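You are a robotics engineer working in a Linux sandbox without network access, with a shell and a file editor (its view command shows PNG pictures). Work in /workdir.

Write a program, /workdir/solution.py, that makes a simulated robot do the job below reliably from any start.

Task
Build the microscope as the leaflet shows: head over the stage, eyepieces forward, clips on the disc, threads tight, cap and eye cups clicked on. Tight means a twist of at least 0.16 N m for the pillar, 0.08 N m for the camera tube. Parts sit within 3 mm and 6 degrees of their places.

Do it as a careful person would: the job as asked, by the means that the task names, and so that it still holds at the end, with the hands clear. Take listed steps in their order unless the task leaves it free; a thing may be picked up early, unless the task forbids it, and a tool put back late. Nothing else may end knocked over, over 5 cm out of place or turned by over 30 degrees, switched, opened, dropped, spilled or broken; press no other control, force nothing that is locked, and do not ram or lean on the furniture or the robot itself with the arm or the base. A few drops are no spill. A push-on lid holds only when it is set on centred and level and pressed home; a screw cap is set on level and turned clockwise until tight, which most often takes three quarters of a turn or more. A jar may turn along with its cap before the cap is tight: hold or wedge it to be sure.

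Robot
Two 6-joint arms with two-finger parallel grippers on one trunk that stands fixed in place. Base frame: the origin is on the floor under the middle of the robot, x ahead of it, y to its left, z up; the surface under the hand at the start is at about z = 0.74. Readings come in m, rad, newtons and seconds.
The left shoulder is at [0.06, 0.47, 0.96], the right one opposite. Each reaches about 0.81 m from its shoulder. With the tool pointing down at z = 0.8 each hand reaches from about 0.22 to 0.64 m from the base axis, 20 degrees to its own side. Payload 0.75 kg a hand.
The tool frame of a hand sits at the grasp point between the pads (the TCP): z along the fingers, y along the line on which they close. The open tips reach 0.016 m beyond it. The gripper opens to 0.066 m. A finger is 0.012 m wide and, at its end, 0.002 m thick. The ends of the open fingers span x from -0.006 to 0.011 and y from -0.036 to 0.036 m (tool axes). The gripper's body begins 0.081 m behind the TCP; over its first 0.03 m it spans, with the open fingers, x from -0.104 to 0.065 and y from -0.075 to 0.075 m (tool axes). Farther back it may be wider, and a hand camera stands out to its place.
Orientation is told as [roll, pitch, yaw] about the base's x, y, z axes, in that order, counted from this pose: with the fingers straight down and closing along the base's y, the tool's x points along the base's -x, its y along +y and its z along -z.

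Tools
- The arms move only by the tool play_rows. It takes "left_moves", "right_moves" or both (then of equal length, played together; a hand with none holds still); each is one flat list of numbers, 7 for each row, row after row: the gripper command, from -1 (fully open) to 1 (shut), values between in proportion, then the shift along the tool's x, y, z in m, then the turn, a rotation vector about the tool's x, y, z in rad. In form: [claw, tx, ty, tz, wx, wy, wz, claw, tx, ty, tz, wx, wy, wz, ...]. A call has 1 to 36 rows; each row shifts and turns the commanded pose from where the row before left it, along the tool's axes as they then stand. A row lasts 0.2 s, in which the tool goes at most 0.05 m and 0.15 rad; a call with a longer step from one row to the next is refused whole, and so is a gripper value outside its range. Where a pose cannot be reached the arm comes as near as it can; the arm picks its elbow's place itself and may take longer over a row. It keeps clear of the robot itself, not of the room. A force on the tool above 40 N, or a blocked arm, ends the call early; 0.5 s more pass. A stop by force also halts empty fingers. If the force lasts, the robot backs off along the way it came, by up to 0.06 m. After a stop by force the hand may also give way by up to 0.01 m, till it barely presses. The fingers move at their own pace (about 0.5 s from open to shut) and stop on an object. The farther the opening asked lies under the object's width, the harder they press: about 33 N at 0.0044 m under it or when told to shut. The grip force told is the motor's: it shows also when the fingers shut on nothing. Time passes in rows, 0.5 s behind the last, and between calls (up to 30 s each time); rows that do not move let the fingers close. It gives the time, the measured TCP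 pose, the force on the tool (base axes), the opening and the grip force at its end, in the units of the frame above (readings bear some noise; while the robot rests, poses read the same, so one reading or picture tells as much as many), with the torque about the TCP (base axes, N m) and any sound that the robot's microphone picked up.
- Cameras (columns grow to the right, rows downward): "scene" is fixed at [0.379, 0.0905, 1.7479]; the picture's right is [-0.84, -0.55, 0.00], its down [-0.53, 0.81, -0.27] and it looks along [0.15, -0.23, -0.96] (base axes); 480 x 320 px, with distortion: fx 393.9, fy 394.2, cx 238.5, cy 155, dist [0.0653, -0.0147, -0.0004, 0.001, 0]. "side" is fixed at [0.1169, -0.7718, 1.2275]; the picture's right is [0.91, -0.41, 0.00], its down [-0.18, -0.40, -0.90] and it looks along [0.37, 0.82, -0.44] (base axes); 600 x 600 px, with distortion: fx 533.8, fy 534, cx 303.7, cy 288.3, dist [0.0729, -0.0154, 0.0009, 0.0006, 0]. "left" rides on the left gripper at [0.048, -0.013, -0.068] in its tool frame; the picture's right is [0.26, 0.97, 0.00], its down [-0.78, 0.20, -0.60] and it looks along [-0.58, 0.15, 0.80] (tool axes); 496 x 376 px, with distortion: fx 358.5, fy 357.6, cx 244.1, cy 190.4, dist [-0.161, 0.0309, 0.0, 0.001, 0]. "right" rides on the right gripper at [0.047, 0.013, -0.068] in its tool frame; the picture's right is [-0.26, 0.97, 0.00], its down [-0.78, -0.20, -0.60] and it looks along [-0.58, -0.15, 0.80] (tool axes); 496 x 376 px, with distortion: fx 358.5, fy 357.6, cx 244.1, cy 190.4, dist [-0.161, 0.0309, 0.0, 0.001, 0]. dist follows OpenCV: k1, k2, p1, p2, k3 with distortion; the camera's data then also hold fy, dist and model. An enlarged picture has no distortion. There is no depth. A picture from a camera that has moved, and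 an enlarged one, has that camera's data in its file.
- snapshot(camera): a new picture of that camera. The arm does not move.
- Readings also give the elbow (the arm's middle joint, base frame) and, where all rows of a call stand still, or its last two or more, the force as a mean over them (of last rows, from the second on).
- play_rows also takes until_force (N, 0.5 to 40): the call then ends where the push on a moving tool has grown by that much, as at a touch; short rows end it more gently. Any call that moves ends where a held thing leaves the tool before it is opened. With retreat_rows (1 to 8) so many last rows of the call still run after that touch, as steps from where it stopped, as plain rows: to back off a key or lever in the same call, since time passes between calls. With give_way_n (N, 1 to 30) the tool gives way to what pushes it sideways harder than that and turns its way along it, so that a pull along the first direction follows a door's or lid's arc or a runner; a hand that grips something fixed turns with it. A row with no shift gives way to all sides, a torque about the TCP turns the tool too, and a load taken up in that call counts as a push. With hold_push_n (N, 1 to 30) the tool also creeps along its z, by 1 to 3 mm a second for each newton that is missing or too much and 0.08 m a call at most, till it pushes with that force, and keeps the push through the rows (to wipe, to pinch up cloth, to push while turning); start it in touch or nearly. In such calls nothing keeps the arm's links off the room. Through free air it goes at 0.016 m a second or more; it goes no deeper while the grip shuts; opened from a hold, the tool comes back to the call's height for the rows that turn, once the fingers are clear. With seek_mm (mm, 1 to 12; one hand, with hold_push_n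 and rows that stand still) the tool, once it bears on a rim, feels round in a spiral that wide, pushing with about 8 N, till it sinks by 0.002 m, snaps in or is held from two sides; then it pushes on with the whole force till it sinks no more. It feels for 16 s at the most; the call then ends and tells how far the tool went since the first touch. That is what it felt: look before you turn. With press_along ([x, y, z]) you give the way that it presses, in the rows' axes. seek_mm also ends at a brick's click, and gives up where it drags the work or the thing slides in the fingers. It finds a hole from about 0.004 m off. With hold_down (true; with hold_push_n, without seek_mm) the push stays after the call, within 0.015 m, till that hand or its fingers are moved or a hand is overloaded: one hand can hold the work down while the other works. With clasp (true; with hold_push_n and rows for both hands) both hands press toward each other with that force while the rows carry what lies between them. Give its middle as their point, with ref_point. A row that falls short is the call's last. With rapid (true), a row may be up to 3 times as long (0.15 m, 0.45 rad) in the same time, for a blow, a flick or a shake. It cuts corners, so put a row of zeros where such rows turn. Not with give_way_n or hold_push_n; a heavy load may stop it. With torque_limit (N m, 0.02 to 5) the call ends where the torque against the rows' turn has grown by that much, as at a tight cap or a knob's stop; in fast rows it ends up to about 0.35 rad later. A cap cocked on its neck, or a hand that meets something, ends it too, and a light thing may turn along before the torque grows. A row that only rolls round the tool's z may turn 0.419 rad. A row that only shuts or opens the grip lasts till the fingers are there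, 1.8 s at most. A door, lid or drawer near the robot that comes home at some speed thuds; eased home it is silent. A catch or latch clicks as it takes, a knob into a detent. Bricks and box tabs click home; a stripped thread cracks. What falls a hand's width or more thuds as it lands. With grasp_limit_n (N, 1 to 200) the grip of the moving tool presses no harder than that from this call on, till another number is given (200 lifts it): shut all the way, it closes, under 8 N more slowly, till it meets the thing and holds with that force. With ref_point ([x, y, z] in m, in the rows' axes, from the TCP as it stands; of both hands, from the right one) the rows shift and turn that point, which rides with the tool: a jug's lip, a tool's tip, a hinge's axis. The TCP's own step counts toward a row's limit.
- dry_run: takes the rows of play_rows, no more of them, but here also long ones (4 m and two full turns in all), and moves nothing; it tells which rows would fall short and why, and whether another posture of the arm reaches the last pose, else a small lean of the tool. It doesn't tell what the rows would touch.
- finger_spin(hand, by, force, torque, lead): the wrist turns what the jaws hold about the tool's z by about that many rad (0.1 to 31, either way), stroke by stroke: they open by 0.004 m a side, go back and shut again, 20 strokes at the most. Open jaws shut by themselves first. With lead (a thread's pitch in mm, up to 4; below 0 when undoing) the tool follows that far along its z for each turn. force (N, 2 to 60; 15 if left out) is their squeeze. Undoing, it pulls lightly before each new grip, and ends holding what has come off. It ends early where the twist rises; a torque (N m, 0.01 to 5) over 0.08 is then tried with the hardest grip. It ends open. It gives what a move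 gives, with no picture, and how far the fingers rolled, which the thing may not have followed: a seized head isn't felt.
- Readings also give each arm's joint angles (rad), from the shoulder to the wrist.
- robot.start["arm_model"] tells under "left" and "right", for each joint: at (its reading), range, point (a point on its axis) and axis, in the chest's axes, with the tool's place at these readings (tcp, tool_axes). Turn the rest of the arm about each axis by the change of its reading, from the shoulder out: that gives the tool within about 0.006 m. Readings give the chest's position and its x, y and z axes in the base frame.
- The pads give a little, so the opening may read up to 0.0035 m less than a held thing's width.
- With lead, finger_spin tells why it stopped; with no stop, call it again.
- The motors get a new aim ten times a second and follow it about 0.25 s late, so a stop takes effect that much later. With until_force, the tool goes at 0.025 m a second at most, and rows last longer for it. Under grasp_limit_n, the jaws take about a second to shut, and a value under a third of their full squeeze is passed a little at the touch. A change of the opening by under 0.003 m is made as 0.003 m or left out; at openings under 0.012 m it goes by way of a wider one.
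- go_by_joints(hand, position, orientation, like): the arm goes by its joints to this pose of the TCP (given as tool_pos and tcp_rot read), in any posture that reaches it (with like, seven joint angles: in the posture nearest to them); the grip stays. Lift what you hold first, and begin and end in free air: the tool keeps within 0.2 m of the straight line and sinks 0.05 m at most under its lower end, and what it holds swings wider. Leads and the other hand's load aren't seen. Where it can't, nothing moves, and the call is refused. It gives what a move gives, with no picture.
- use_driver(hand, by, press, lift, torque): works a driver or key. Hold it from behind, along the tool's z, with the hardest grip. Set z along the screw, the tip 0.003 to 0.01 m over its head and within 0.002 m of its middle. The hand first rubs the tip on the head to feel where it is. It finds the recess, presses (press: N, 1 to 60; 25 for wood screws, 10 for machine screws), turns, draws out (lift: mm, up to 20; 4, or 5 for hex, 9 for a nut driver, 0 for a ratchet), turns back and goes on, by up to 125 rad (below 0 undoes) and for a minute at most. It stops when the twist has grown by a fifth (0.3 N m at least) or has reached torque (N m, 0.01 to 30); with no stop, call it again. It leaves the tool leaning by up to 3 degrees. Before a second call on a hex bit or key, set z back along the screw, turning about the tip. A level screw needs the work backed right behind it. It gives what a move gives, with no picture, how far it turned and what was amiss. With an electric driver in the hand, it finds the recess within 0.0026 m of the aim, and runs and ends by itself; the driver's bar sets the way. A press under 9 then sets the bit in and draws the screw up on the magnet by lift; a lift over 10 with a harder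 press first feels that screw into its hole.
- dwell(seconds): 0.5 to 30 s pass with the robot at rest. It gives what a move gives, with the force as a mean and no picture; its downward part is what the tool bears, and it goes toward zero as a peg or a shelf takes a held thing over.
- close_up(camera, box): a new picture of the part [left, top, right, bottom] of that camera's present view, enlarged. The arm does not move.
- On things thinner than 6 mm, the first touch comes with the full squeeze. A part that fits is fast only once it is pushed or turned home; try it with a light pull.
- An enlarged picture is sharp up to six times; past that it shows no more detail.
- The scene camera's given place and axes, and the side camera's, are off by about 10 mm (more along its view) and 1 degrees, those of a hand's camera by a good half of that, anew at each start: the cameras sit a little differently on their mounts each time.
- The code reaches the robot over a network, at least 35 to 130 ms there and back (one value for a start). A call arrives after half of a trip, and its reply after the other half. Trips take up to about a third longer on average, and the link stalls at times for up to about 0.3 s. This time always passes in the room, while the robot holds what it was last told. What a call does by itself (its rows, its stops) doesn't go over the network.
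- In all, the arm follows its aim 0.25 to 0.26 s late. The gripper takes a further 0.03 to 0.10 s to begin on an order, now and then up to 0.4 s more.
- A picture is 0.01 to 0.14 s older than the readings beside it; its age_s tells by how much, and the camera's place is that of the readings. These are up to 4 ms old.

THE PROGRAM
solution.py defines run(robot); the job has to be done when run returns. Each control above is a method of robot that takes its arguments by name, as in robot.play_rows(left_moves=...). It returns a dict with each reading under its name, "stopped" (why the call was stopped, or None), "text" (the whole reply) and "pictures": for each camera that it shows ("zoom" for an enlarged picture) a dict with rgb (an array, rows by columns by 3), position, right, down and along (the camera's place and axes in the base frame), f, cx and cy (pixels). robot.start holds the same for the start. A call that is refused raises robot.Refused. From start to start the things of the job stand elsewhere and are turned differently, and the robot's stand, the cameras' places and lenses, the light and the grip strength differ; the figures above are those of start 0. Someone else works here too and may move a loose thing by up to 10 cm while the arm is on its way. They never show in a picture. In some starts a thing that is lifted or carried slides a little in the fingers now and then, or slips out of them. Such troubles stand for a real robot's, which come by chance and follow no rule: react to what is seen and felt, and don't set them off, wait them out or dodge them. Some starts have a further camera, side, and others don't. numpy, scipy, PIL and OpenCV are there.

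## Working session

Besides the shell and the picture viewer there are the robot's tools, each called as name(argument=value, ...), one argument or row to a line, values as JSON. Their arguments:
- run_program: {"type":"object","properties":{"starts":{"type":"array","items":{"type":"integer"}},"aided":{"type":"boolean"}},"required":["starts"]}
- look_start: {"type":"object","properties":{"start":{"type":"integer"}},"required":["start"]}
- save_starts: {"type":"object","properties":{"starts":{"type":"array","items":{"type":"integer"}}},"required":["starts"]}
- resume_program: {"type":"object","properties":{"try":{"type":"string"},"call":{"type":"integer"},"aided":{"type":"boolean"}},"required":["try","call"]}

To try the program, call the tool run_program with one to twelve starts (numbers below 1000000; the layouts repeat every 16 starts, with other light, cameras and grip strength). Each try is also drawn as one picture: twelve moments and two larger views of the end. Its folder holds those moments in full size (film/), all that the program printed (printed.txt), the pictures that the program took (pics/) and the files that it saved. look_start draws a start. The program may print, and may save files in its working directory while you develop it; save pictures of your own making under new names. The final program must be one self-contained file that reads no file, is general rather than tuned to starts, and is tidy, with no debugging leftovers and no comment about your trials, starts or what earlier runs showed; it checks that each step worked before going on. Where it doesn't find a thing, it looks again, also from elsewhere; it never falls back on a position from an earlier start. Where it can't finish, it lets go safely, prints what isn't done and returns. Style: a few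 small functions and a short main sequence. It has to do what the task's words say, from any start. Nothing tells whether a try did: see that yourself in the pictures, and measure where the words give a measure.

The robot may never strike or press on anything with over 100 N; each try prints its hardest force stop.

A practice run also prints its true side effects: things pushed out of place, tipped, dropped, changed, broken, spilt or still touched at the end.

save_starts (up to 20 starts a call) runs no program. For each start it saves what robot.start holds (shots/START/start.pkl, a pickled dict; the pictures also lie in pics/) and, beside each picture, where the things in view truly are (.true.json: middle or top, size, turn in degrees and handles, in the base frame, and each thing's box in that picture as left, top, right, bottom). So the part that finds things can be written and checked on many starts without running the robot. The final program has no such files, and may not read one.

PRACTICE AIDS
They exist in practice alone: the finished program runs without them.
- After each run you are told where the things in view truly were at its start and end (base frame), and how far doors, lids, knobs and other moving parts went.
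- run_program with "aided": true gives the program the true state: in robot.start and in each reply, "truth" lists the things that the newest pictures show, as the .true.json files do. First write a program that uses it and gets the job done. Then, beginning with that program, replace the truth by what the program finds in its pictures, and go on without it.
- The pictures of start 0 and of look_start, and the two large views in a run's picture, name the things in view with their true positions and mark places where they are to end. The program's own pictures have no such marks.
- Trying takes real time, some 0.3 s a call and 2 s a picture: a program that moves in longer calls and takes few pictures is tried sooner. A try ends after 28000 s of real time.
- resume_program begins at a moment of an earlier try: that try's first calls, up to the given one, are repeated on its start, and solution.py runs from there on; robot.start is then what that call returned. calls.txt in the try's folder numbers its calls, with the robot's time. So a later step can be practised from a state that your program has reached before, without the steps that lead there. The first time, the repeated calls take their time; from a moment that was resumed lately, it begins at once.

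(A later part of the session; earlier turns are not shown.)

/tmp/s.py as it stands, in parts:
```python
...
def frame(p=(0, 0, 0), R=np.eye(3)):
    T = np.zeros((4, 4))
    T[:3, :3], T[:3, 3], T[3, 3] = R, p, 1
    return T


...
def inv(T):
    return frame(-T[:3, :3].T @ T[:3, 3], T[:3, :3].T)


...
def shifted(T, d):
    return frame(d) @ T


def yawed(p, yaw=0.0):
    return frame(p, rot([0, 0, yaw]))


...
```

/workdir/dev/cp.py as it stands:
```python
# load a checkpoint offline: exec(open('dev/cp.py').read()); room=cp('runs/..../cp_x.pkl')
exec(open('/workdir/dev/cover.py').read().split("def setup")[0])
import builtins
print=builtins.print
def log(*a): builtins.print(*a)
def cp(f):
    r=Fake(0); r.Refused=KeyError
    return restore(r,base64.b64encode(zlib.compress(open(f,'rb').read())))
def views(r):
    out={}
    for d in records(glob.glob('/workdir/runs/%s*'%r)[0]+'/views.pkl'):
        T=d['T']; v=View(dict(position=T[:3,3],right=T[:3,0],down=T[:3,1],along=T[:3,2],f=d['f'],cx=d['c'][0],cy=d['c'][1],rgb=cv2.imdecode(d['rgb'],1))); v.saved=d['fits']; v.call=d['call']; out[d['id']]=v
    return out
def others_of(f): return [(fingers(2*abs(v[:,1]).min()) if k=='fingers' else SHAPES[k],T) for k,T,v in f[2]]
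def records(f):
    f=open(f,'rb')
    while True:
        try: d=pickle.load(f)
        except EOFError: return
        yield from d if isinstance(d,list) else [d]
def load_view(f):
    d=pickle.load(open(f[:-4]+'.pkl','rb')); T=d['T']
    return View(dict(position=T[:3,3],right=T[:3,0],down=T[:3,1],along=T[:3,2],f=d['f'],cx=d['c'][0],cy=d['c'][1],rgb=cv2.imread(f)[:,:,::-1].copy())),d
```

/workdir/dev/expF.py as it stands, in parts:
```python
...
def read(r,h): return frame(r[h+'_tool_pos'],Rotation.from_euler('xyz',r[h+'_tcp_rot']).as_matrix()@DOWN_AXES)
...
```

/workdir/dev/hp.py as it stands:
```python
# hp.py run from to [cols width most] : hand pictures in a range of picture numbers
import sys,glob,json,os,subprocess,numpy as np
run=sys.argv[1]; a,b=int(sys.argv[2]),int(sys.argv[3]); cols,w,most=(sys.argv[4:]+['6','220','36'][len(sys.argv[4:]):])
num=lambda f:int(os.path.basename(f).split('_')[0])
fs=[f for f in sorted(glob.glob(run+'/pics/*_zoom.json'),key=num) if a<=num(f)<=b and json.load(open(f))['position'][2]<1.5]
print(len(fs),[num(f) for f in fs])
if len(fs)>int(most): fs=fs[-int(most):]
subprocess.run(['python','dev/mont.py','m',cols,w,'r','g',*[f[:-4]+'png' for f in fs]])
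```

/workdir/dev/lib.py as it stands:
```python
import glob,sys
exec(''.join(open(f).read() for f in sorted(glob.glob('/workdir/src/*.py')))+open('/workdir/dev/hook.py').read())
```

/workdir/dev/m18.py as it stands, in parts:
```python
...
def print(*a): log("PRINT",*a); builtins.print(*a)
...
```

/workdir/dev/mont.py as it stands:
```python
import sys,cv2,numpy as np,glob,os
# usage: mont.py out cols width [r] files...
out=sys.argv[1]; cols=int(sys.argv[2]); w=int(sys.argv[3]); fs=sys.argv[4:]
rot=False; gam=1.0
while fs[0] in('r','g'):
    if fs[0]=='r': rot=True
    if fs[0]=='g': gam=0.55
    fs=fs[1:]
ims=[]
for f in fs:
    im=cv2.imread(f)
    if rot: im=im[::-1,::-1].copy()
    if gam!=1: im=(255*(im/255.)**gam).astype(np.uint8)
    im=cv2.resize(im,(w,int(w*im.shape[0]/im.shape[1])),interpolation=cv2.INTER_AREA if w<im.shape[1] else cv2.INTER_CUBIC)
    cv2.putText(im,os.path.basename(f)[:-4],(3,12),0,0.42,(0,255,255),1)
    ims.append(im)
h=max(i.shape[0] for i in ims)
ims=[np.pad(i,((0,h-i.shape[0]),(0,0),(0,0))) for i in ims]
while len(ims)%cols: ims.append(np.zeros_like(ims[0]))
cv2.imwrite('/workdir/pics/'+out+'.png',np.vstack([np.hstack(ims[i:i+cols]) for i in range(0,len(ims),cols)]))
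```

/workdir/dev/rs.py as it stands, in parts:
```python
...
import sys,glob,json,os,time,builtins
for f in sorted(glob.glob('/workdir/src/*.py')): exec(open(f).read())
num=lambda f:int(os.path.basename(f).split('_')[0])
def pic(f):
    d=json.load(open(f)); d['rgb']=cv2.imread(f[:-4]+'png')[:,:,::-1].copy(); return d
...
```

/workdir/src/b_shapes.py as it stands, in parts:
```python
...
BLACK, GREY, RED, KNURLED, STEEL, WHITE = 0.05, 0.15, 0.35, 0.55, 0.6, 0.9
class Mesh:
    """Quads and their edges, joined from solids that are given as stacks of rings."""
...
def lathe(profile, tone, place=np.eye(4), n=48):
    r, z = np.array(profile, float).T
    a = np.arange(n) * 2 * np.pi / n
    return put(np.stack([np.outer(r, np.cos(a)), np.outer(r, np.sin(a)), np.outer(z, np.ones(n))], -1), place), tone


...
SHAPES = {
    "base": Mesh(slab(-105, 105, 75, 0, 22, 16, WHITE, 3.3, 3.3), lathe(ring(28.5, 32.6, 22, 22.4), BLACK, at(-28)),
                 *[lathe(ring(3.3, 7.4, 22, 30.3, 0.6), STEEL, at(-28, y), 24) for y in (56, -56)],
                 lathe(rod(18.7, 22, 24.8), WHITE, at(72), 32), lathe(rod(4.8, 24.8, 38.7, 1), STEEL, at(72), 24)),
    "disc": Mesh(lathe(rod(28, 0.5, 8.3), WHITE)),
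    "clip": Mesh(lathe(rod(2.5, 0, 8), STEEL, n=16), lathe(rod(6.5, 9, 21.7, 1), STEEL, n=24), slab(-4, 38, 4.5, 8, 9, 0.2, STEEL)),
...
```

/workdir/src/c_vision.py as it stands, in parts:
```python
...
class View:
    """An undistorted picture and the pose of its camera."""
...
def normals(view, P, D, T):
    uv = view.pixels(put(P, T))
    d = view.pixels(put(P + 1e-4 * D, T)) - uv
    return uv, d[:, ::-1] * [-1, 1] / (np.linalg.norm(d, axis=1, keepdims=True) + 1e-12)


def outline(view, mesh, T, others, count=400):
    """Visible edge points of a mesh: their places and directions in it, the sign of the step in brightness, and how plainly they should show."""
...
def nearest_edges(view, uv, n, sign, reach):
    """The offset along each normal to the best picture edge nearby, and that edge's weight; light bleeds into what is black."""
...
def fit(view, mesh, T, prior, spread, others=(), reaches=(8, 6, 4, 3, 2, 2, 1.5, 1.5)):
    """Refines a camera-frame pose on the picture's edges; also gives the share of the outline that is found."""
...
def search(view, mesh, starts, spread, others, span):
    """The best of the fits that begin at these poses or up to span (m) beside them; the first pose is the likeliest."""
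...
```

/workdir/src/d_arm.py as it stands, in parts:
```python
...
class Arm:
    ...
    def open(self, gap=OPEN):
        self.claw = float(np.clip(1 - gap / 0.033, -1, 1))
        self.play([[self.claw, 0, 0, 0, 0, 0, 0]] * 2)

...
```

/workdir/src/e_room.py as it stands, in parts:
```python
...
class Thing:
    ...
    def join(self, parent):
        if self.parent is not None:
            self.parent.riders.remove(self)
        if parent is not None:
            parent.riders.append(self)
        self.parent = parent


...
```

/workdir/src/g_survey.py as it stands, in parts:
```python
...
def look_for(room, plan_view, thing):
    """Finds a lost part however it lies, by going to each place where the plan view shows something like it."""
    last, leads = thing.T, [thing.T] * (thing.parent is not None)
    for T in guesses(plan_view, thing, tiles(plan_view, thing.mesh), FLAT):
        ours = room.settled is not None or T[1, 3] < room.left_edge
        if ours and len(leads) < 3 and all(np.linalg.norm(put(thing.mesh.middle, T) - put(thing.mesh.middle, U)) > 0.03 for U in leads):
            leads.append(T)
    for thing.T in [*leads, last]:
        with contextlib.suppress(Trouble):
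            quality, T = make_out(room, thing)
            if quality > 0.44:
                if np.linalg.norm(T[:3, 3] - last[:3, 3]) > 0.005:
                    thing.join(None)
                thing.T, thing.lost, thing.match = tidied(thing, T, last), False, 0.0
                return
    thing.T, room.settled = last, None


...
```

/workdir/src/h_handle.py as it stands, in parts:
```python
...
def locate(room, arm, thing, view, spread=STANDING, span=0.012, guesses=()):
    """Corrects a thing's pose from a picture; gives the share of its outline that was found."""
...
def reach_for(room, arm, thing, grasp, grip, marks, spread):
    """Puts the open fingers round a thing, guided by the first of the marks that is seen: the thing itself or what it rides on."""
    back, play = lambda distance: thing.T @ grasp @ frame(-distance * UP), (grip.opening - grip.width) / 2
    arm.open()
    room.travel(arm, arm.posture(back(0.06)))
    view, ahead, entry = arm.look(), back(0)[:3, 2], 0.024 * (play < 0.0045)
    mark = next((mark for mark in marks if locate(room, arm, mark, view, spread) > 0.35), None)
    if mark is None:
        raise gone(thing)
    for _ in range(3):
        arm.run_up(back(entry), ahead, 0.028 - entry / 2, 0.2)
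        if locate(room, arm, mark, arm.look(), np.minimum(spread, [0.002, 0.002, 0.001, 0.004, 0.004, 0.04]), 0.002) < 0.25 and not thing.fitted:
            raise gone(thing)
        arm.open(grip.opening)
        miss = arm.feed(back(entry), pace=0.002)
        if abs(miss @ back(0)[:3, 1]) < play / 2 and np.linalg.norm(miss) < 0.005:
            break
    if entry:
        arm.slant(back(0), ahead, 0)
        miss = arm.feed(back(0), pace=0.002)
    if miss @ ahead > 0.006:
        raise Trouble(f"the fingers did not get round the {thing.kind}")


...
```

View /workdir/pics/m.png

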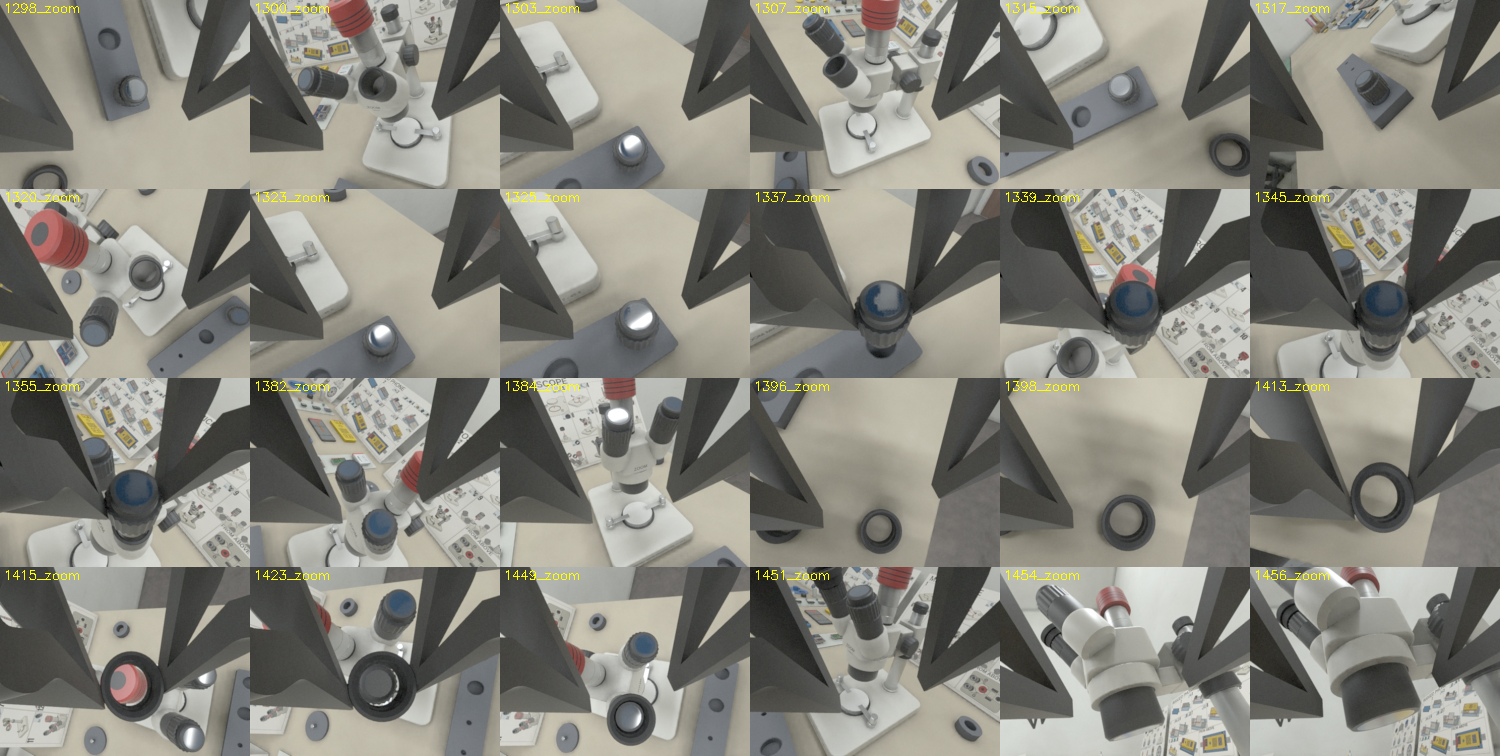

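```bash
cd /workdir; cat > /tmp/b.py <<'E'
__name__='x'; exec(open('/workdir/dev/rs.py').read())
run='runs/059_start68'
out=[]
for n in (1236,1238,1287,1296,1298,1303,1315,1317,1323,1325):
    v=View(pic(f'{run}/pics/{n}_zoom.json'))
    best=[]
    for p in ((.345,-.051),(.339,-.111)):
      for dz in (-0.008,0,.008):
        R=yawed((.347,-.031,.74+dz),np.radians(-6)); E=frame((*p,.744+dz))
        starts=[inv(v.T)@shifted(E,np.array([a,b,0])) for a in(-.02,0,.02) for b in(-.02,0,.02)]
        for s in starts:
            oth=[(SHAPES['rest'],s@inv(E)@R)]
            T,q=search(v,SHAPES['eyepiece'],[s],[.02,.02,.003,.02,.02,1e-4],oth,.012); best.append((q,T,[(SHAPES['rest'],T@inv(E)@R)]))
    q,T,oth=max(best,key=lambda b:b[0]); print(n,'%.2f'%q,(v.T@T)[:3,3].round(3))
    P,D,sign,pl=outline(v,SHAPES['eyepiece'],T,oth); im=v.rgb[:,:,::-1].copy(); 
    if len(P):
        uv,nn=normals(v,P,D,T); off,st=nearest_edges(v,uv,nn,sign,1.5); c=uv.mean(0).astype(int)
        im=cv2.resize(im,None,fx=2,fy=2)
        for u,o,s,p in zip(uv,off,st,pl): cv2.circle(im,tuple((2*u+.5).astype(int)),1,(0,255,0) if s*np.exp(-o*o/2)>.4 else (0,0,255) if p==1 else (255,0,0),-1)
        im=np.pad(im,((200,200),(200,200),(0,0)))[2*c[1]+30:2*c[1]+370,2*c[0]+30:2*c[0]+370]; out.append(im)
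out+= [out[0]*0]*(10-len(out)); cv2.imwrite('/workdir/pics/m.png',np.concatenate([np.concatenate(out[:5],1),np.concatenate(out[5:],1)]))
E
python /tmp/b.py; grep -n "BLACK\b.*=\|GREY.*=" src/b_shapes.py | head -3
```

```text
1236 0.23 [ 0.354 -0.032  0.752]
1238 0.25 [ 0.346 -0.019  0.736]
1287 0.32 [ 0.342 -0.038  0.743]
1296 0.41 [ 0.31  -0.133  0.735]
1298 0.55 [ 0.343 -0.101  0.745]
1303 0.35 [ 0.33  -0.039  0.736]
1315 0.51 [ 0.328 -0.11   0.743]
1317 0.36 [ 0.322 -0.129  0.732]
1323 0.37 [ 0.333 -0.099  0.743]
1325 0.39 [ 0.327 -0.097  0.744]
5:BLACK, GREY, RED, KNURLED, STEEL, WHITE = 0.05, 0.15, 0.35, 0.55, 0.6, 0.9
118:    "arm": Mesh(slab(-20.1, 20.1, 20.1, 0, 52, 5.5, WHITE), lathe(rod(12.1, 52, 52.1), GREY, n=32),
```

View /workdir/pics/m.png

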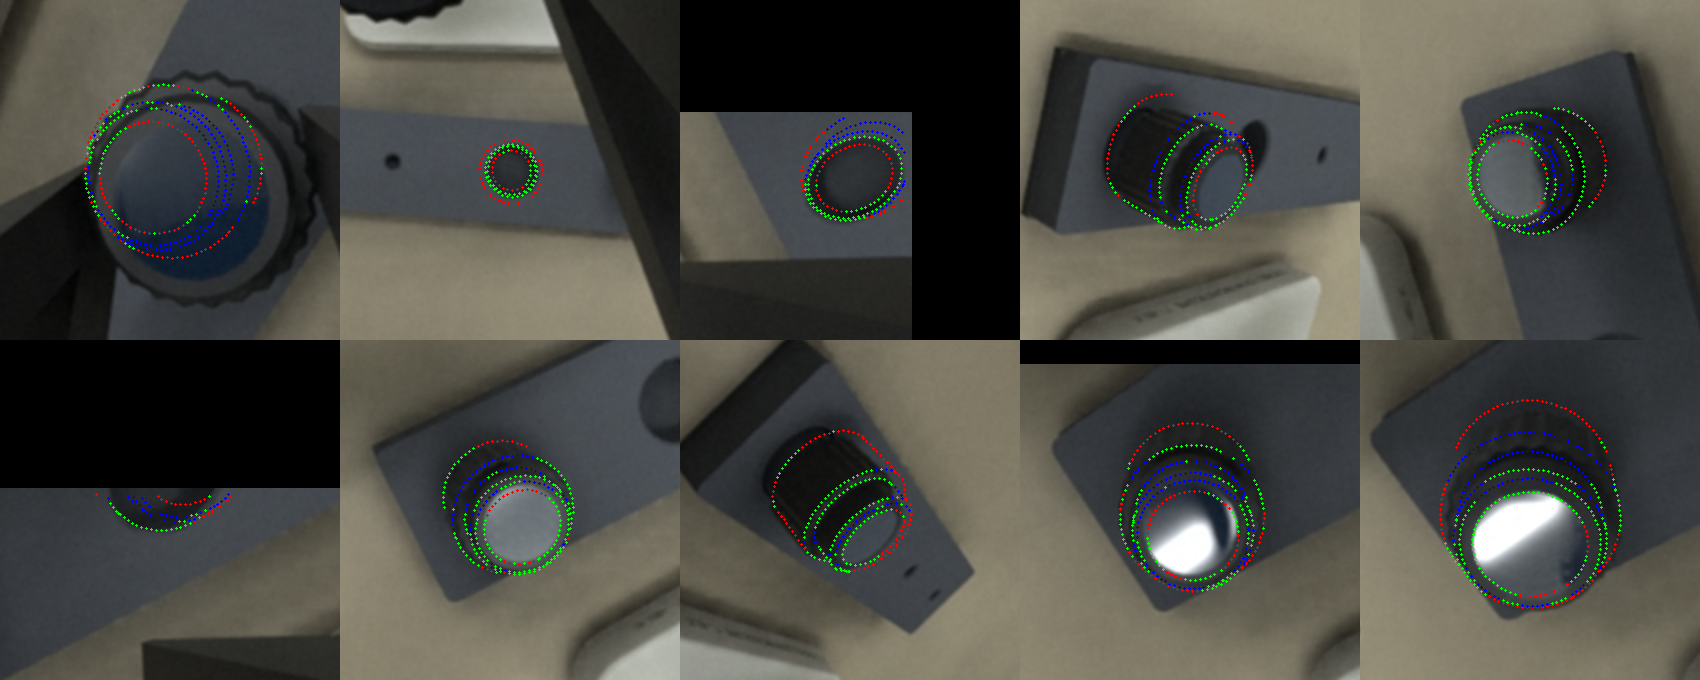

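```bash
cd /workdir; grep -n "fits" dev/hook.py dev/util.py | head; ls runs/*/views.pkl | wc -l; ls -d runs/05[0-4]*; grep -h "eyepiece" runs/05[0-4]*/log.txt | grep -E " fit| loc" | head -8
```

```text
dev/hook.py:18:class DEV: save=False; calls=0; n=0; fits=[]; log=None; clock=0; truth=None
dev/hook.py:50:        view.id=DEV.n; DEV.n+=1; view.owner=id(view); view.fits={}; view.call=DEV.calls; DEV.fits.append(view)
dev/hook.py:51:        while len(DEV.fits)>3: flush(DEV.fits.pop(0))
dev/hook.py:52:    k=kind_of(mesh); view.fits[k]=(mesh,U,q,others,prior,spread)
dev/hook.py:58:    view.fits[kind_of(mesh)]=view.best[kind_of(mesh)]=new if old is None or q>old[2]+.08 else old
dev/hook.py:62:    im=draw(v,[f[:2] for f in v.fits.values()],list(v.fits.values())[0][3])
dev/hook.py:63:    cv2.putText(im,'%d c%d '%(v.id,v.call)+' '.join('%s %.2f'%(k,f[2]) for k,f in v.fits.items()),(60,12),0,0.45,(0,255,255),1)
dev/hook.py:65:    with open('views.pkl','ab') as o: pickle.dump(dict(id=v.id,call=v.call,rgb=cv2.imencode('.png',v.rgb)[1],T=v.T,f=v.f,c=v.centre,fits={k:(f[1],f[2],[(kind_of(m),T,m.v if kind_of(m)=='fingers' else None) for m,T in f[3]],f[4],f[5]) for k,f in v.fits.items()}),o)
dev/hook.py:67:    while DEV.fits: flush(DEV.fits.pop(0))
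dev/util.py:8:    T=arm.pose()@arm.hold; r=_ch(room,arm,view,*a); log(' hold',arm.held.kind,'v%d q%.2f'%(view.id,view.fits[arm.held.kind][2]),tw(twist(T,arm.pose()@arm.hold)),'gap',mm(arm.gap),''if r else'UNSEEN'); return r
84
runs/050_start0
runs/051_start32
runs/051_start33
runs/051_start34
runs/051_start35
runs/051_start36
runs/051_start37
runs/051_start38
runs/051_start39
runs/051_start40
runs/051_start41
runs/051_start42
runs/051_start43
runs/052_start44
runs/052_start45
runs/052_start46
runs/052_start47
runs/053_start48
runs/053_start49
runs/053_start50
runs/053_start51
runs/053_start52
runs/053_start53
runs/053_start54
runs/053_start55
runs/054_start50
[1126 2036s]  locate eyepiece v144 q0.63 [ 0.5 -0.7 -0.3  0.  -0.   0. ] at [350.3 -27.7 743.7]
[1128 2038s]  locate eyepiece v145 q0.59 [ 0.   0.1 -0.1  0.  -0.   0. ] at [350.3 -27.7 743.6]
[1172 2088s]  locate eyepiece v149 q0.58 [ 0.2 -0.  -1.2 -0.  -0.4  0. ] at [463.4 -31.8 929.7]
[1188 2122s]  locate eyepiece v151 q0.48 [ 5.9 -3.  -0.5 -0.   0.  -0. ] at [343.  -87.5 743.5]
[1190 2125s]  locate eyepiece v152 q0.54 [-0.   0.1 -0.  -0.  -0.   0. ] at [343.  -87.4 743.5]
[1241 2187s]  locate eyepiece v157 q0.55 [ 0.3  0.1 -0.6 -0.3  0.1 -0.2] at [451.7 -92.  929.7]
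[1273 2239s]  locate eyepiece v162 q0.64 [ 0.6 -0.2  0.4  0.1  0.1  0.1] at [463.7 -33.5 929.6]
[1281 2249s]  locate eyepiece v163 q0.53 [ 0.1  0.2  0.1 -0.  -0.  -0. ] at [463.8 -33.3 929.7]
```

```bash
cd /workdir; cat > /tmp/c.py <<'E'
exec(open('/workdir/dev/cp.py').read())
old=SHAPES['eyepiece']
base=[(0,0),(11.5,0),(11.5,19),(14.9,19),(14.9,35),(12,35),(12,42),(11,43)]
V={'old':old,'noring':Mesh(lathe(base+[(0,43)],[STEEL]*2+[BLACK]*7)),
   'greytop':Mesh(lathe(base+[(0,43)],[STEEL]*2+[BLACK]*5+[GREY]*2)),
   'r10':Mesh(lathe(base+[(10,43),(0,43)],[STEEL]*2+[BLACK]*6+[GREY]*2))}
R=[]
for r in sorted(glob.glob('/workdir/runs/05[1-3]*')):
    for d in records(r+'/views.pkl'):
        f=d['fits'].get('eyepiece')
        if f is None: continue
        T=d['T']; v=View(dict(position=T[:3,3],right=T[:3,0],down=T[:3,1],along=T[:3,2],f=d['f'],cx=d['c'][0],cy=d['c'][1],rgb=cv2.imdecode(d['rgb'],1)))
        z=(T@f[0])[2,3]; kind='rest' if z<.75 else 'held' if len(f[2])==1 else 'head'; oth=others_of(f)
        row=[kind]
        for m in V.values():
            U,q=fit(v,m,f[0],f[3],f[4],oth,(3,2,2,1.5,1.5)); 
            wrong=max(fit(v,m,f[0]@frame(s),f[0]@frame(s),[.001]*3+[.004]*3,oth)[1] for s in((.008,0,0),(0,.008,0)))
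            row+=[q,1000*np.linalg.norm((inv(f[0])@U)[:3,3]),wrong]
        R.append(row)
for kind in('rest','held','head'):
    A=np.array([r[1:] for r in R if r[0]==kind]); print(kind,len(A))
    for i,k in enumerate(V): print('  ',k,'q',np.percentile(A[:,3*i],[0,5,25,50]).round(2),'shift',np.percentile(A[:,3*i+1],[50,95]).round(2),'wrong',np.percentile(A[:,3*i+2],[50,95,100]).round(2))
E
time python /tmp/c.py
```

```text
Traceback (most recent call last):
  File "/tmp/c.py", line 9, in <module>
    for d in records(r+'/views.pkl'):
             ~~~~~~~^^^^^^^^^^^^^^^^
  File "<string>", line 16, in records
FileNotFoundError: [Errno 2] No such file or directory: '/workdir/runs/051_start34/views.pkl'

real	0m8.873s
user	0m8.672s
sys	0m0.131s
```

```bash
cd /workdir; sed -i "s#for r in sorted(glob.glob('/workdir/runs/05\[1-3\]\*')):#for r in [os.path.dirname(p) for p in sorted(glob.glob('/workdir/runs/05[1-3]*/views.pkl'))]:#; 1a import os" /tmp/c.py; time python /tmp/c.py
```

```text
rest 75
   old q [0.   0.16 0.43 0.52] shift [0.02 2.35] wrong [0.16 0.34 0.49]
   noring q [0.   0.16 0.43 0.53] shift [0.1  2.27] wrong [0.18 0.33 0.41]
   greytop q [0.   0.17 0.44 0.55] shift [0.1  2.27] wrong [0.17 0.34 0.43]
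   r10 q [0.   0.16 0.35 0.4 ] shift [0.08 2.48] wrong [0.16 0.34 0.52]
held 66
   old q [0.45 0.51 0.57 0.61] shift [0.13 0.38] wrong [0.15 0.2  0.22]
   noring q [0.42 0.52 0.59 0.64] shift [0.15 0.37] wrong [0.13 0.2  0.23]
   greytop q [0.47 0.53 0.58 0.64] shift [0.15 0.37] wrong [0.14 0.2  0.23]
   r10 q [0.29 0.35 0.4  0.44] shift [0.14 0.37] wrong [0.14 0.2  0.23]
head 104
   old q [0.   0.27 0.48 0.6 ] shift [0.22 1.34] wrong [0.19 0.35 0.45]
   noring q [0.   0.24 0.57 0.68] shift [0.21 1.32] wrong [0.19 0.35 0.54]
   greytop q [0.   0.23 0.49 0.64] shift [0.21 1.32] wrong [0.19 0.35 0.54]
   r10 q [0.   0.23 0.35 0.43] shift [0.2  1.14] wrong [0.19 0.35 0.53]
real	1m48.889s
user	1m48.018s
sys	0m0.568s
```

```bash
cd /workdir; python - <<'E'
def rep(f,a,b):
    s=open('/workdir/src/'+f).read(); assert s.count(a)==1,(f,a,s.count(a)); open('/workdir/src/'+f,'w').write(s.replace(a,b))
rep('h_handle.py','''    mark = next((mark for mark in marks if locate(room, arm, mark, view, spread) > 0.35), None)
''','''    faint = thing.parent is not None and not thing.fitted and thing.tries > 1
    mark = next((mark for mark in marks if locate(room, arm, mark, view, spread) > 0.35 - 0.05 * faint), None)
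''')
rep('g_survey.py','''            if quality > 0.44:
                if np.linalg.norm(T[:3, 3] - last[:3, 3]) > 0.005:
                    thing.join(None)
''','''            in_holder = thing.parent is not None and np.linalg.norm(T[:3, 3] - last[:3, 3]) < 0.005
            if quality > 0.44 - 0.07 * in_holder:
                if not in_holder:
                    thing.join(None)
''')
E
python dev/hp.py runs/059_start72 1000 1500 8 200 48
```

```text
67 [1004, 1008, 1010, 1029, 1033, 1041, 1073, 1076, 1079, 1081, 1096, 1107, 1109, 1121, 1123, 1129, 1145, 1151, 1153, 1166, 1168, 1183, 1190, 1196, 1202, 1208, 1214, 1220, 1226, 1232, 1239, 1245, 1251, 1257, 1263, 1269, 1275, 1281, 1287, 1294, 1300, 1306, 1312, 1318, 1324, 1330, 1344, 1347, 1349, 1369, 1375, 1377, 1390, 1392, 1407, 1419, 1422, 1424, 1441, 1444, 1446, 1463, 1474, 1477, 1489, 1492, 1498]
```

View /workdir/pics/m.png

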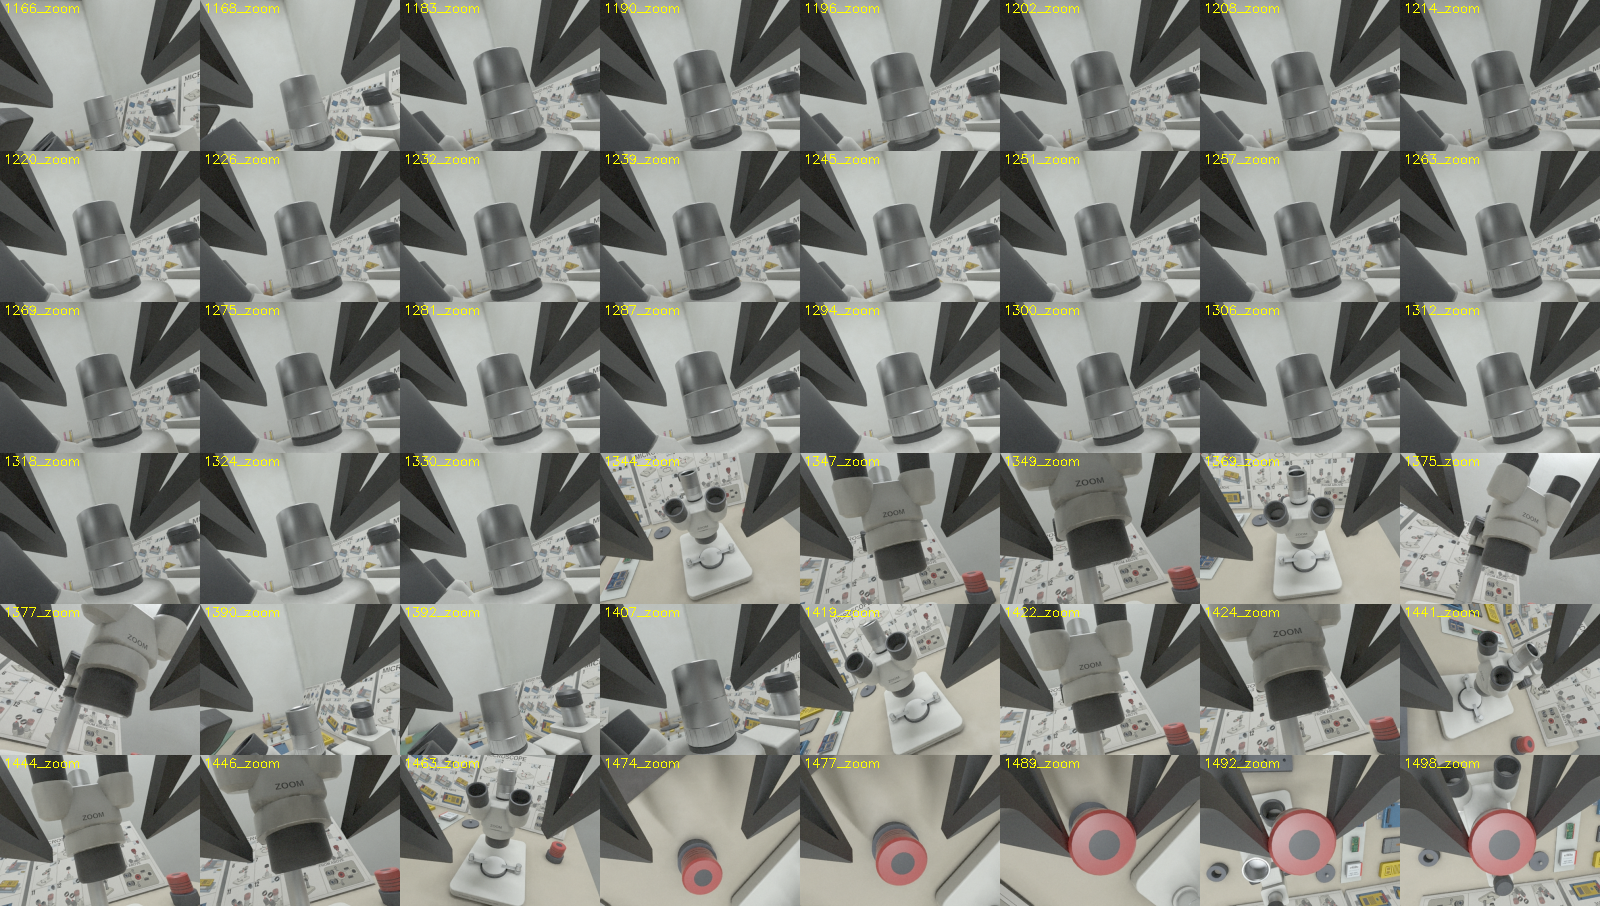

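```bash
cd /workdir; cat src/*.py > solution.py; rm -rf src_bak_061; cp -r src src_bak_061; python -c "import solution; print('ok')"; timeout 400 python dev/dry.py 3 clip eyepiece
```

```text
ok
3 | cli L30^(1.3) | cli R20^(0.9) | eye R20^(0.9) | eye R0(0.7) 11s
```

run_program(
  starts=[76,77,78,79,80,81],
)

```text
start 76: the program ran to its end; ended at 2064 s after 1382 calls; force stops 0; side effects: none; picture: runs/061_start76/film.png
truly, at the start (base frame, m): microscope base middle [0.496, -0.088, 0.759], turned -90.0 degrees; stage disc middle [0.356, 0.14, 0.744], turned -104.0 degrees; stage clip middle [0.324, 0.03, 0.759], turned 180.0 degrees; stage clip middle [0.324, -0.016, 0.759], turned 180.0 degrees; stop collar middle [0.261, -0.051, 0.747], turned -98.0 degrees; focus arm middle [0.53, -0.23, 0.766], turned -95.0 degrees; microscope head middle [0.462, 0.073, 0.8], turned -97.0 degrees; eyepiece middle [0.34, -0.074, 0.765], turned -90.0 degrees; eyepiece middle [0.34, -0.134, 0.765], turned -90.0 degrees; microscope camera middle [0.681, -0.211, 0.767], turned -113.0 degrees; pillar middle [0.64, 0.067, 0.837], turned -120.0 degrees; pillar cap middle [0.245, -0.138, 0.748], turned -62.0 degrees; eye cup middle [0.232, -0.2, 0.748], turned -104.0 degrees; eye cup middle [0.343, -0.25, 0.748], turned -67.0 degrees; camera tube middle [0.414, -0.266, 0.762], turned -96.0 degrees; eyepiece rest middle [0.34, -0.054, 0.748], turned -90.0 degrees
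truly, at the end (base frame, m): microscope base middle [0.498, -0.088, 0.759], turned -90.0 degrees; stage disc middle [0.47, -0.089, 0.766], turned -48.0 degrees; stage clip middle [0.47, -0.128, 0.774], turned 90.0 degrees; stage clip middle [0.469, -0.048, 0.774], turned -91.0 degrees; stop collar middle [0.57, -0.088, 0.859], turned 143.0 degrees; focus arm middle [0.514, -0.088, 0.891], turned -90.0 degrees; microscope head middle [0.459, -0.087, 0.895], turned -90.0 degrees; eyepiece middle [0.424, -0.058, 0.949], turned -63.0 degrees; eyepiece middle [0.424, -0.118, 0.949], turned -117.0 degrees; microscope camera middle [0.484, -0.088, 0.978], turned -138.0 degrees; pillar middle [0.57, -0.088, 0.856], turned 104.0 degrees; pillar cap middle [0.57, -0.088, 0.946], turned 148.0 degrees; eye cup middle [0.412, -0.118, 0.969], turned -161.0 degrees; eye cup middle [0.412, -0.058, 0.969], turned 88.0 degrees; camera tube middle [0.485, -0.088, 0.949], turned 129.0 degrees; pot lid middle [0.475, 0.75, 0.744], turned -90.0 degrees
head: the head is not where it was
The microscope is built.

start 77: the program ran to its end; ended at 2660 s after 2038 calls; force stops 0; side effects: none; picture: runs/061_start77/film.png
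truly, at the start (base frame, m): microscope base middle [0.514, -0.059, 0.759], turned -91.0 degrees; stage disc middle [0.239, 0.054, 0.744], turned -94.0 degrees; stage clip middle [0.333, 0.083, 0.759], turned 175.0 degrees; stage clip middle [0.329, 0.037, 0.759], turned 175.0 degrees; stop collar middle [0.261, -0.069, 0.747], turned -98.0 degrees; focus arm middle [0.522, -0.216, 0.766], turned -75.0 degrees; microscope head middle [0.501, 0.11, 0.8], turned -92.0 degrees; eyepiece middle [0.339, -0.022, 0.765], turned -95.0 degrees; eyepiece middle [0.334, -0.082, 0.765], turned -95.0 degrees; microscope camera middle [0.664, -0.142, 0.767], turned -91.0 degrees; pillar middle [0.631, 0.097, 0.837], turned -104.0 degrees; pillar cap middle [0.248, -0.126, 0.748], turned -68.0 degrees; eye cup middle [0.255, -0.213, 0.748], turned -103.0 degrees; eye cup middle [0.378, -0.261, 0.748], turned -85.0 degrees; camera tube middle [0.351, -0.167, 0.762], turned -75.0 degrees; eyepiece rest middle [0.341, -0.002, 0.748], turned -95.0 degrees
truly, at the end (base frame, m): microscope base middle [0.514, -0.059, 0.759], turned -91.0 degrees; stage disc middle [0.486, -0.058, 0.766], turned 125.0 degrees; stage clip middle [0.486, -0.098, 0.774], turned 88.0 degrees; stage clip middle [0.487, -0.018, 0.774], turned -92.0 degrees; stop collar middle [0.586, -0.06, 0.859], turned 162.0 degrees; focus arm middle [0.533, -0.078, 0.891], turned -71.0 degrees; microscope head middle [0.291, 0.138, 0.8], turned -60.0 degrees; eyepiece middle [0.34, -0.019, 0.765], turned -96.0 degrees; eyepiece middle [0.335, -0.079, 0.765], turned -96.0 degrees; microscope camera middle [0.664, -0.142, 0.767], turned -91.0 degrees; pillar middle [0.586, -0.06, 0.856], turned -106.0 degrees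; pillar cap middle [0.586, -0.06, 0.946], turned -174.0 degrees; eye cup middle [0.255, -0.213, 0.748], turned -103.0 degrees; eye cup middle [0.378, -0.261, 0.748], turned -85.0 degrees; camera tube middle [0.351, -0.167, 0.762], turned -75.0 degrees; pot lid middle [0.475, 0.75, 0.744], turned -90.0 degrees
head: no hand can bring the head to its place
head: no hand can bring the head to its place
head: no hand can bring the head to its place
head: no hand can bring the head to its place
head: no hand can bring the head to its place
head: no hand can bring the head to its place
Not finished: gave up at the head. Only these steps are done: stage disc, left stage clip, right stage clip, pillar, stop collar, focus arm, pillar cap.

start 78: the program ran to its end; ended at 1864 s after 1384 calls; force stops 0; side effects: none; picture: runs/061_start78/film.png
truly, at the start (base frame, m): microscope base middle [0.51, -0.066, 0.759], turned -84.0 degrees; stage disc middle [0.273, 0.109, 0.744], turned -69.0 degrees; stage clip middle [0.333, 0.005, 0.759], turned 175.0 degrees; stage clip middle [0.329, -0.041, 0.759], turned 175.0 degrees; stop collar middle [0.262, -0.069, 0.747], turned -90.0 degrees; focus arm middle [0.562, -0.221, 0.766], turned -103.0 degrees; microscope head middle [0.544, 0.089, 0.8], turned -95.0 degrees; eyepiece middle [0.34, -0.1, 0.765], turned -95.0 degrees; eyepiece middle [0.334, -0.16, 0.765], turned -95.0 degrees; microscope camera middle [0.701, -0.241, 0.767], turned -90.0 degrees; pillar middle [0.662, 0.099, 0.837], turned -60.0 degrees; pillar cap middle [0.258, -0.125, 0.748], turned -92.0 degrees; eye cup middle [0.253, -0.246, 0.748], turned -92.0 degrees; eye cup middle [0.364, -0.24, 0.748], turned -127.0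 degrees; camera tube middle [0.432, -0.226, 0.762], turned -73.0 degrees; eyepiece rest middle [0.341, -0.08, 0.748], turned -95.0 degrees
truly, at the end (base frame, m): microscope base middle [0.509, -0.066, 0.759], turned -84.0 degrees; stage disc middle [0.481, -0.068, 0.766], turned -94.0 degrees; stage clip middle [0.485, -0.109, 0.774], turned 96.0 degrees; stage clip middle [0.477, -0.029, 0.774], turned -86.0 degrees; stop collar middle [0.581, -0.058, 0.859], turned 135.0 degrees; focus arm middle [0.525, -0.064, 0.891], turned -84.0 degrees; microscope head middle [0.471, -0.07, 0.895], turned -85.0 degrees; eyepiece middle [0.434, -0.044, 0.949], turned -97.0 degrees; eyepiece middle [0.439, -0.103, 0.949], turned -87.0 degrees; microscope camera middle [0.496, -0.068, 0.978], turned -71.0 degrees; pillar middle [0.581, -0.058, 0.856], turned -70.0 degrees; pillar cap middle [0.581, -0.058, 0.946], turned 169.0 degrees; eye cup middle [0.427, -0.104, 0.969], turned -144.0 degrees; eye cup middle [0.422, -0.045, 0.969], turned -2.0 degrees; camera tube middle [0.497, -0.068, 0.949], turned -129.0 degrees; cleaner bottle middle [0.03, 0.845, 0.788], turned 0.0 degrees
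The microscope is built.

start 79: the program ran to its end; ended at 2672 s after 1748 calls; force stops 0; side effects: none; picture: runs/061_start79/film.png
truly, at the start (base frame, m): microscope base middle [0.527, -0.084, 0.759], turned -89.0 degrees; stage disc middle [0.24, 0.029, 0.744], turned -88.0 degrees; stage clip middle [0.327, 0.074, 0.759], turned -173.0 degrees; stage clip middle [0.332, 0.029, 0.759], turned -173.0 degrees; stop collar middle [0.26, -0.07, 0.747], turned -97.0 degrees; focus arm middle [0.511, -0.242, 0.766], turned -93.0 degrees; microscope head middle [0.584, 0.099, 0.8], turned -115.0 degrees; eyepiece middle [0.355, -0.027, 0.765], turned -83.0 degrees; eyepiece middle [0.362, -0.087, 0.765], turned -83.0 degrees; microscope camera middle [0.676, -0.135, 0.767], turned -83.0 degrees; pillar middle [0.712, 0.061, 0.837], turned -85.0 degrees; pillar cap middle [0.26, -0.132, 0.748], turned -81.0 degrees; eye cup middle [0.24, -0.237, 0.748], turned -107.0 degrees; eye cup middle [0.352, -0.259, 0.748], turned -89.0 degrees; camera tube middle [0.335, -0.177, 0.762], turned -120.0 degrees; eyepiece rest middle [0.352, -0.007, 0.748], turned -83.0 degrees
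truly, at the end (base frame, m): microscope base middle [0.528, -0.085, 0.759], turned -90.0 degrees; stage disc middle [0.501, -0.085, 0.766], turned 136.0 degrees; stage clip middle [0.5, -0.125, 0.774], turned 91.0 degrees; stage clip middle [0.5, -0.045, 0.774], turned -90.0 degrees; stop collar middle [0.6, -0.084, 0.859], turned 138.0 degrees; focus arm middle [0.544, -0.084, 0.891], turned -90.0 degrees; microscope head middle [0.488, -0.085, 0.895], turned -90.0 degrees; eyepiece middle [0.454, -0.055, 0.949], turned -145.0 degrees; eyepiece middle [0.454, -0.115, 0.949], turned -118.0 degrees; microscope camera middle [0.514, -0.085, 0.978], turned -67.0 degrees; pillar middle [0.6, -0.084, 0.856], turned 31.0 degrees; pillar cap middle [0.6, -0.084, 0.946], turned 176.0 degrees; eye cup middle [0.442, -0.116, 0.969], turned -116.0 degrees; eye cup middle [0.442, -0.055, 0.969], turned 66.0 degrees; camera tube middle [0.514, -0.085, 0.949], turned 154.0 degrees; pot lid middle [0.475, 0.75, 0.744], turned -90.0 degrees
right eye cup: the cup slipped out of the fingers
right eye cup: no hand can take the cup as it lies
right eye cup: the cup slipped out of the fingers
The microscope is built.

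start 80: the program ran to its end; ended at 2297 s after 1480 calls; force stops 0; side effects: none; picture: runs/061_start80/film.png
truly, at the start (base frame, m): microscope base middle [0.542, -0.057, 0.759], turned -98.0 degrees; stage disc middle [0.267, 0.121, 0.744], turned -103.0 degrees; stage clip middle [0.347, -0.005, 0.759], turned 173.0 degrees; stage clip middle [0.342, -0.051, 0.759], turned 173.0 degrees; stop collar middle [0.233, -0.045, 0.747], turned -81.0 degrees; focus arm middle [0.561, -0.221, 0.766], turned -92.0 degrees; microscope head middle [0.575, 0.101, 0.8], turned -93.0 degrees; eyepiece middle [0.351, -0.11, 0.765], turned -97.0 degrees; eyepiece middle [0.343, -0.17, 0.765], turned -97.0 degrees; microscope camera middle [0.72, -0.243, 0.767], turned -67.0 degrees; pillar middle [0.717, 0.069, 0.837], turned -96.0 degrees; pillar cap middle [0.266, 0.01, 0.748], turned -94.0 degrees; eye cup middle [0.237, -0.198, 0.748], turned -116.0 degrees; eye cup middle [0.309, -0.253, 0.748], turned -84.0 degrees; camera tube middle [0.416, -0.245, 0.762], turned -88.0 degrees; eyepiece rest middle [0.353, -0.091, 0.748], turned -97.0 degrees
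truly, at the end (base frame, m): microscope base middle [0.542, -0.058, 0.759], turned -98.0 degrees; stage disc middle [0.514, -0.054, 0.766], turned -141.0 degrees; stage clip middle [0.508, -0.094, 0.774], turned 82.0 degrees; stage clip middle [0.52, -0.014, 0.774], turned -100.0 degrees; stop collar middle [0.613, -0.069, 0.859], turned 113.0 degrees; focus arm middle [0.557, -0.06, 0.891], turned -98.0 degrees; microscope head middle [0.503, -0.052, 0.895], turned -98.0 degrees; eyepiece middle [0.472, -0.018, 0.948], turned -41.0 degrees; eyepiece middle [0.464, -0.077, 0.948], turned -71.0 degrees; microscope camera middle [0.528, -0.056, 0.978], turned -47.0 degrees; pillar middle [0.613, -0.069, 0.856], turned 126.0 degrees; pillar cap middle [0.613, -0.069, 0.946], turned 136.0 degrees; eye cup middle [0.452, -0.075, 0.968], turned 159.0 degrees; eye cup middle [0.46, -0.016, 0.968], turned -142.0 degrees; camera tube middle [0.528, -0.056, 0.949], turned 178.0 degrees; pot lid middle [0.475, 0.75, 0.744], turned -90.0 degrees
focus arm: the arm slipped out of the fingers
head: the head slipped out of the fingers
The microscope is built.

start 81: the program ran to its end; ended at 2129 s after 1426 calls; force stops 0; side effects: none; picture: runs/061_start81/film.png
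truly, at the start (base frame, m): microscope base middle [0.524, -0.073, 0.759], turned -98.0 degrees; stage disc middle [0.261, 0.073, 0.744], turned -101.0 degrees; stage clip middle [0.35, 0.07, 0.759], turned 172.0 degrees; stage clip middle [0.344, 0.024, 0.759], turned 172.0 degrees; stop collar middle [0.258, -0.046, 0.747], turned -76.0 degrees; focus arm middle [0.556, -0.23, 0.766], turned -90.0 degrees; microscope head middle [0.52, 0.101, 0.8], turned -120.0 degrees; eyepiece middle [0.352, -0.035, 0.765], turned -98.0 degrees; eyepiece middle [0.344, -0.095, 0.765], turned -98.0 degrees; microscope camera middle [0.713, -0.249, 0.767], turned -106.0 degrees; pillar middle [0.643, 0.116, 0.837], turned -65.0 degrees; pillar cap middle [0.229, -0.137, 0.748], turned -74.0 degrees; eye cup middle [0.29, -0.16, 0.748], turned -97.0 degrees; eye cup middle [0.242, -0.232, 0.748], turned -103.0 degrees; camera tube middle [0.373, -0.177, 0.762], turned -86.0 degrees; eyepiece rest middle [0.354, -0.016, 0.748], turned -98.0 degrees
truly, at the end (base frame, m): microscope base middle [0.524, -0.074, 0.759], turned -98.0 degrees; stage disc middle [0.497, -0.069, 0.766], turned -153.0 degrees; stage clip middle [0.491, -0.109, 0.774], turned 81.0 degrees; stage clip middle [0.502, -0.029, 0.774], turned -100.0 degrees; stop collar middle [0.595, -0.084, 0.859], turned -162.0 degrees; focus arm middle [0.54, -0.076, 0.891], turned -98.0 degrees; microscope head middle [0.485, -0.068, 0.895], turned -98.0 degrees; eyepiece middle [0.455, -0.034, 0.949], turned -73.0 degrees; eyepiece middle [0.446, -0.093, 0.949], turned -172.0 degrees; microscope camera middle [0.51, -0.072, 0.978], turned -142.0 degrees; pillar middle [0.595, -0.084, 0.856], turned 151.0 degrees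; pillar cap middle [0.595, -0.084, 0.946], turned 175.0 degrees; eye cup middle [0.443, -0.032, 0.969], turned -145.0 degrees; eye cup middle [0.434, -0.091, 0.969], turned 174.0 degrees; camera tube middle [0.51, -0.072, 0.949], turned 146.0 degrees; pot lid middle [0.475, 0.75, 0.744], turned -90.0 degrees
The microscope is built.
```

```bash
cd /workdir; python dev/hp.py runs/061_start77 750 1300 8 200 48; sed -n '1,200p' dev/cover.py | head -60
```

```text
54 [765, 768, 784, 786, 806, 809, 825, 827, 845, 849, 865, 867, 885, 888, 911, 913, 931, 934, 950, 952, 970, 973, 989, 991, 1009, 1013, 1029, 1031, 1049, 1052, 1068, 1070, 1089, 1092, 1107, 1109, 1127, 1130, 1153, 1155, 1174, 1177, 1192, 1194, 1213, 1216, 1231, 1233, 1251, 1254, 1270, 1272, 1291, 1294]
exec(open('dev/lib.py').read())
import json
class Fake:
    def __init__(s,n): s.start=pickle.load(open('shots/%d/start.pkl'%n,'rb'))
def M(x=0,y=0,z=0,yaw=0): return yawed(np.array([x,y,z])/1000,np.radians(yaw))
def setup(n):
    room=Room(Fake(n)); tr={}
    for f in glob.glob('shots/%d/pics/*.true.json'%n):
        j=json.load(open(f)); j=j if isinstance(j,list) else j.get('things',j.get('truth'))
        for t in j:
            if t['name'] in NAME: tr[(t['name'],tuple(t['centre']))]=t
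    room.things=true_things(tr.values())
    for a in room.arms: a.q=room.home(a); a.reading=a.pose()
    return room
def steps(room):
    o=room.one; base=o('base'); L=[('disc',base,M(-28,0,22),.003),('clip',base,M(-28,54,23,-90),.008),('clip',base,M(-28,-54,23,90),.008),('pillar',base,M(71.8,0,27),.012),
      ('collar','pillar',M(0,0,85),.086),('arm','pillar',M(0,0,99),.072),('cap','pillar',M(0,0,171),.007),('head','arm',M(-100,0,-28),.046),('tube','head',M(15.8,0,90.5),.009),('camera','tube',M(0,0,24),.02)]
    for s in (1,-1):
        U=ocular(s).copy(); U[:3,3]/=1000; L.append(('eyepiece','head',U@M(0,0,-19),.019))
    L+=[('cup','eyepiece',M(0,0,35),.008)]*2
    return L
if __name__=='__main__':
  for n in map(int,sys.argv[1:]):
    room=setup(n); out=[]; t0=time.time()
    for kind,target,seat,depth in steps(room):
        c=[t for t in room.all(kind) if t.parent is None]
        if not c: out.append(kind+':missing'); continue
        thing=c[0]
        if isinstance(target,str):
            target=[t for t in room.all(target) if not(kind=='cup' and t.riders)]
            if not target: continue
            target=target[0]
        goal=Station(room,thing,spins(target.T@seat,GRIPS[kind].headings is None),depth+.028,[target])
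        if kind in('arm','head'): goal=Station(room,thing,[target.T@seat@M(yaw=a) for a in range(-48,49,8)],depth+.028,[target],swing=target.T@seat)
        txt=kind[:3]+':'
        try:
          for k in range(3):
            way,st=_plan(room,thing,goal); e=st.rate(way)[1]; qs=way.arm.joints(thing.T@way.grasp),way.arm.joints(e@way.grasp)
            txt+=way_text(way).split()[0]+('f' if abs(qs[0][3])>1.8 else '')+('F' if abs(qs[1][3])>1.8 else '')
            if st is goal: txt+='(%.1f)'%st.rate(way)[0]; break
            txt+='>'; thing.T=e
        except Trouble: txt+='NONE'
        out.append(txt)
        thing.move_to(target.T@seat); thing.join(target)
    print(n,' '.join(out),'%.0fs'%(time.time()-t0),flush=True)
```

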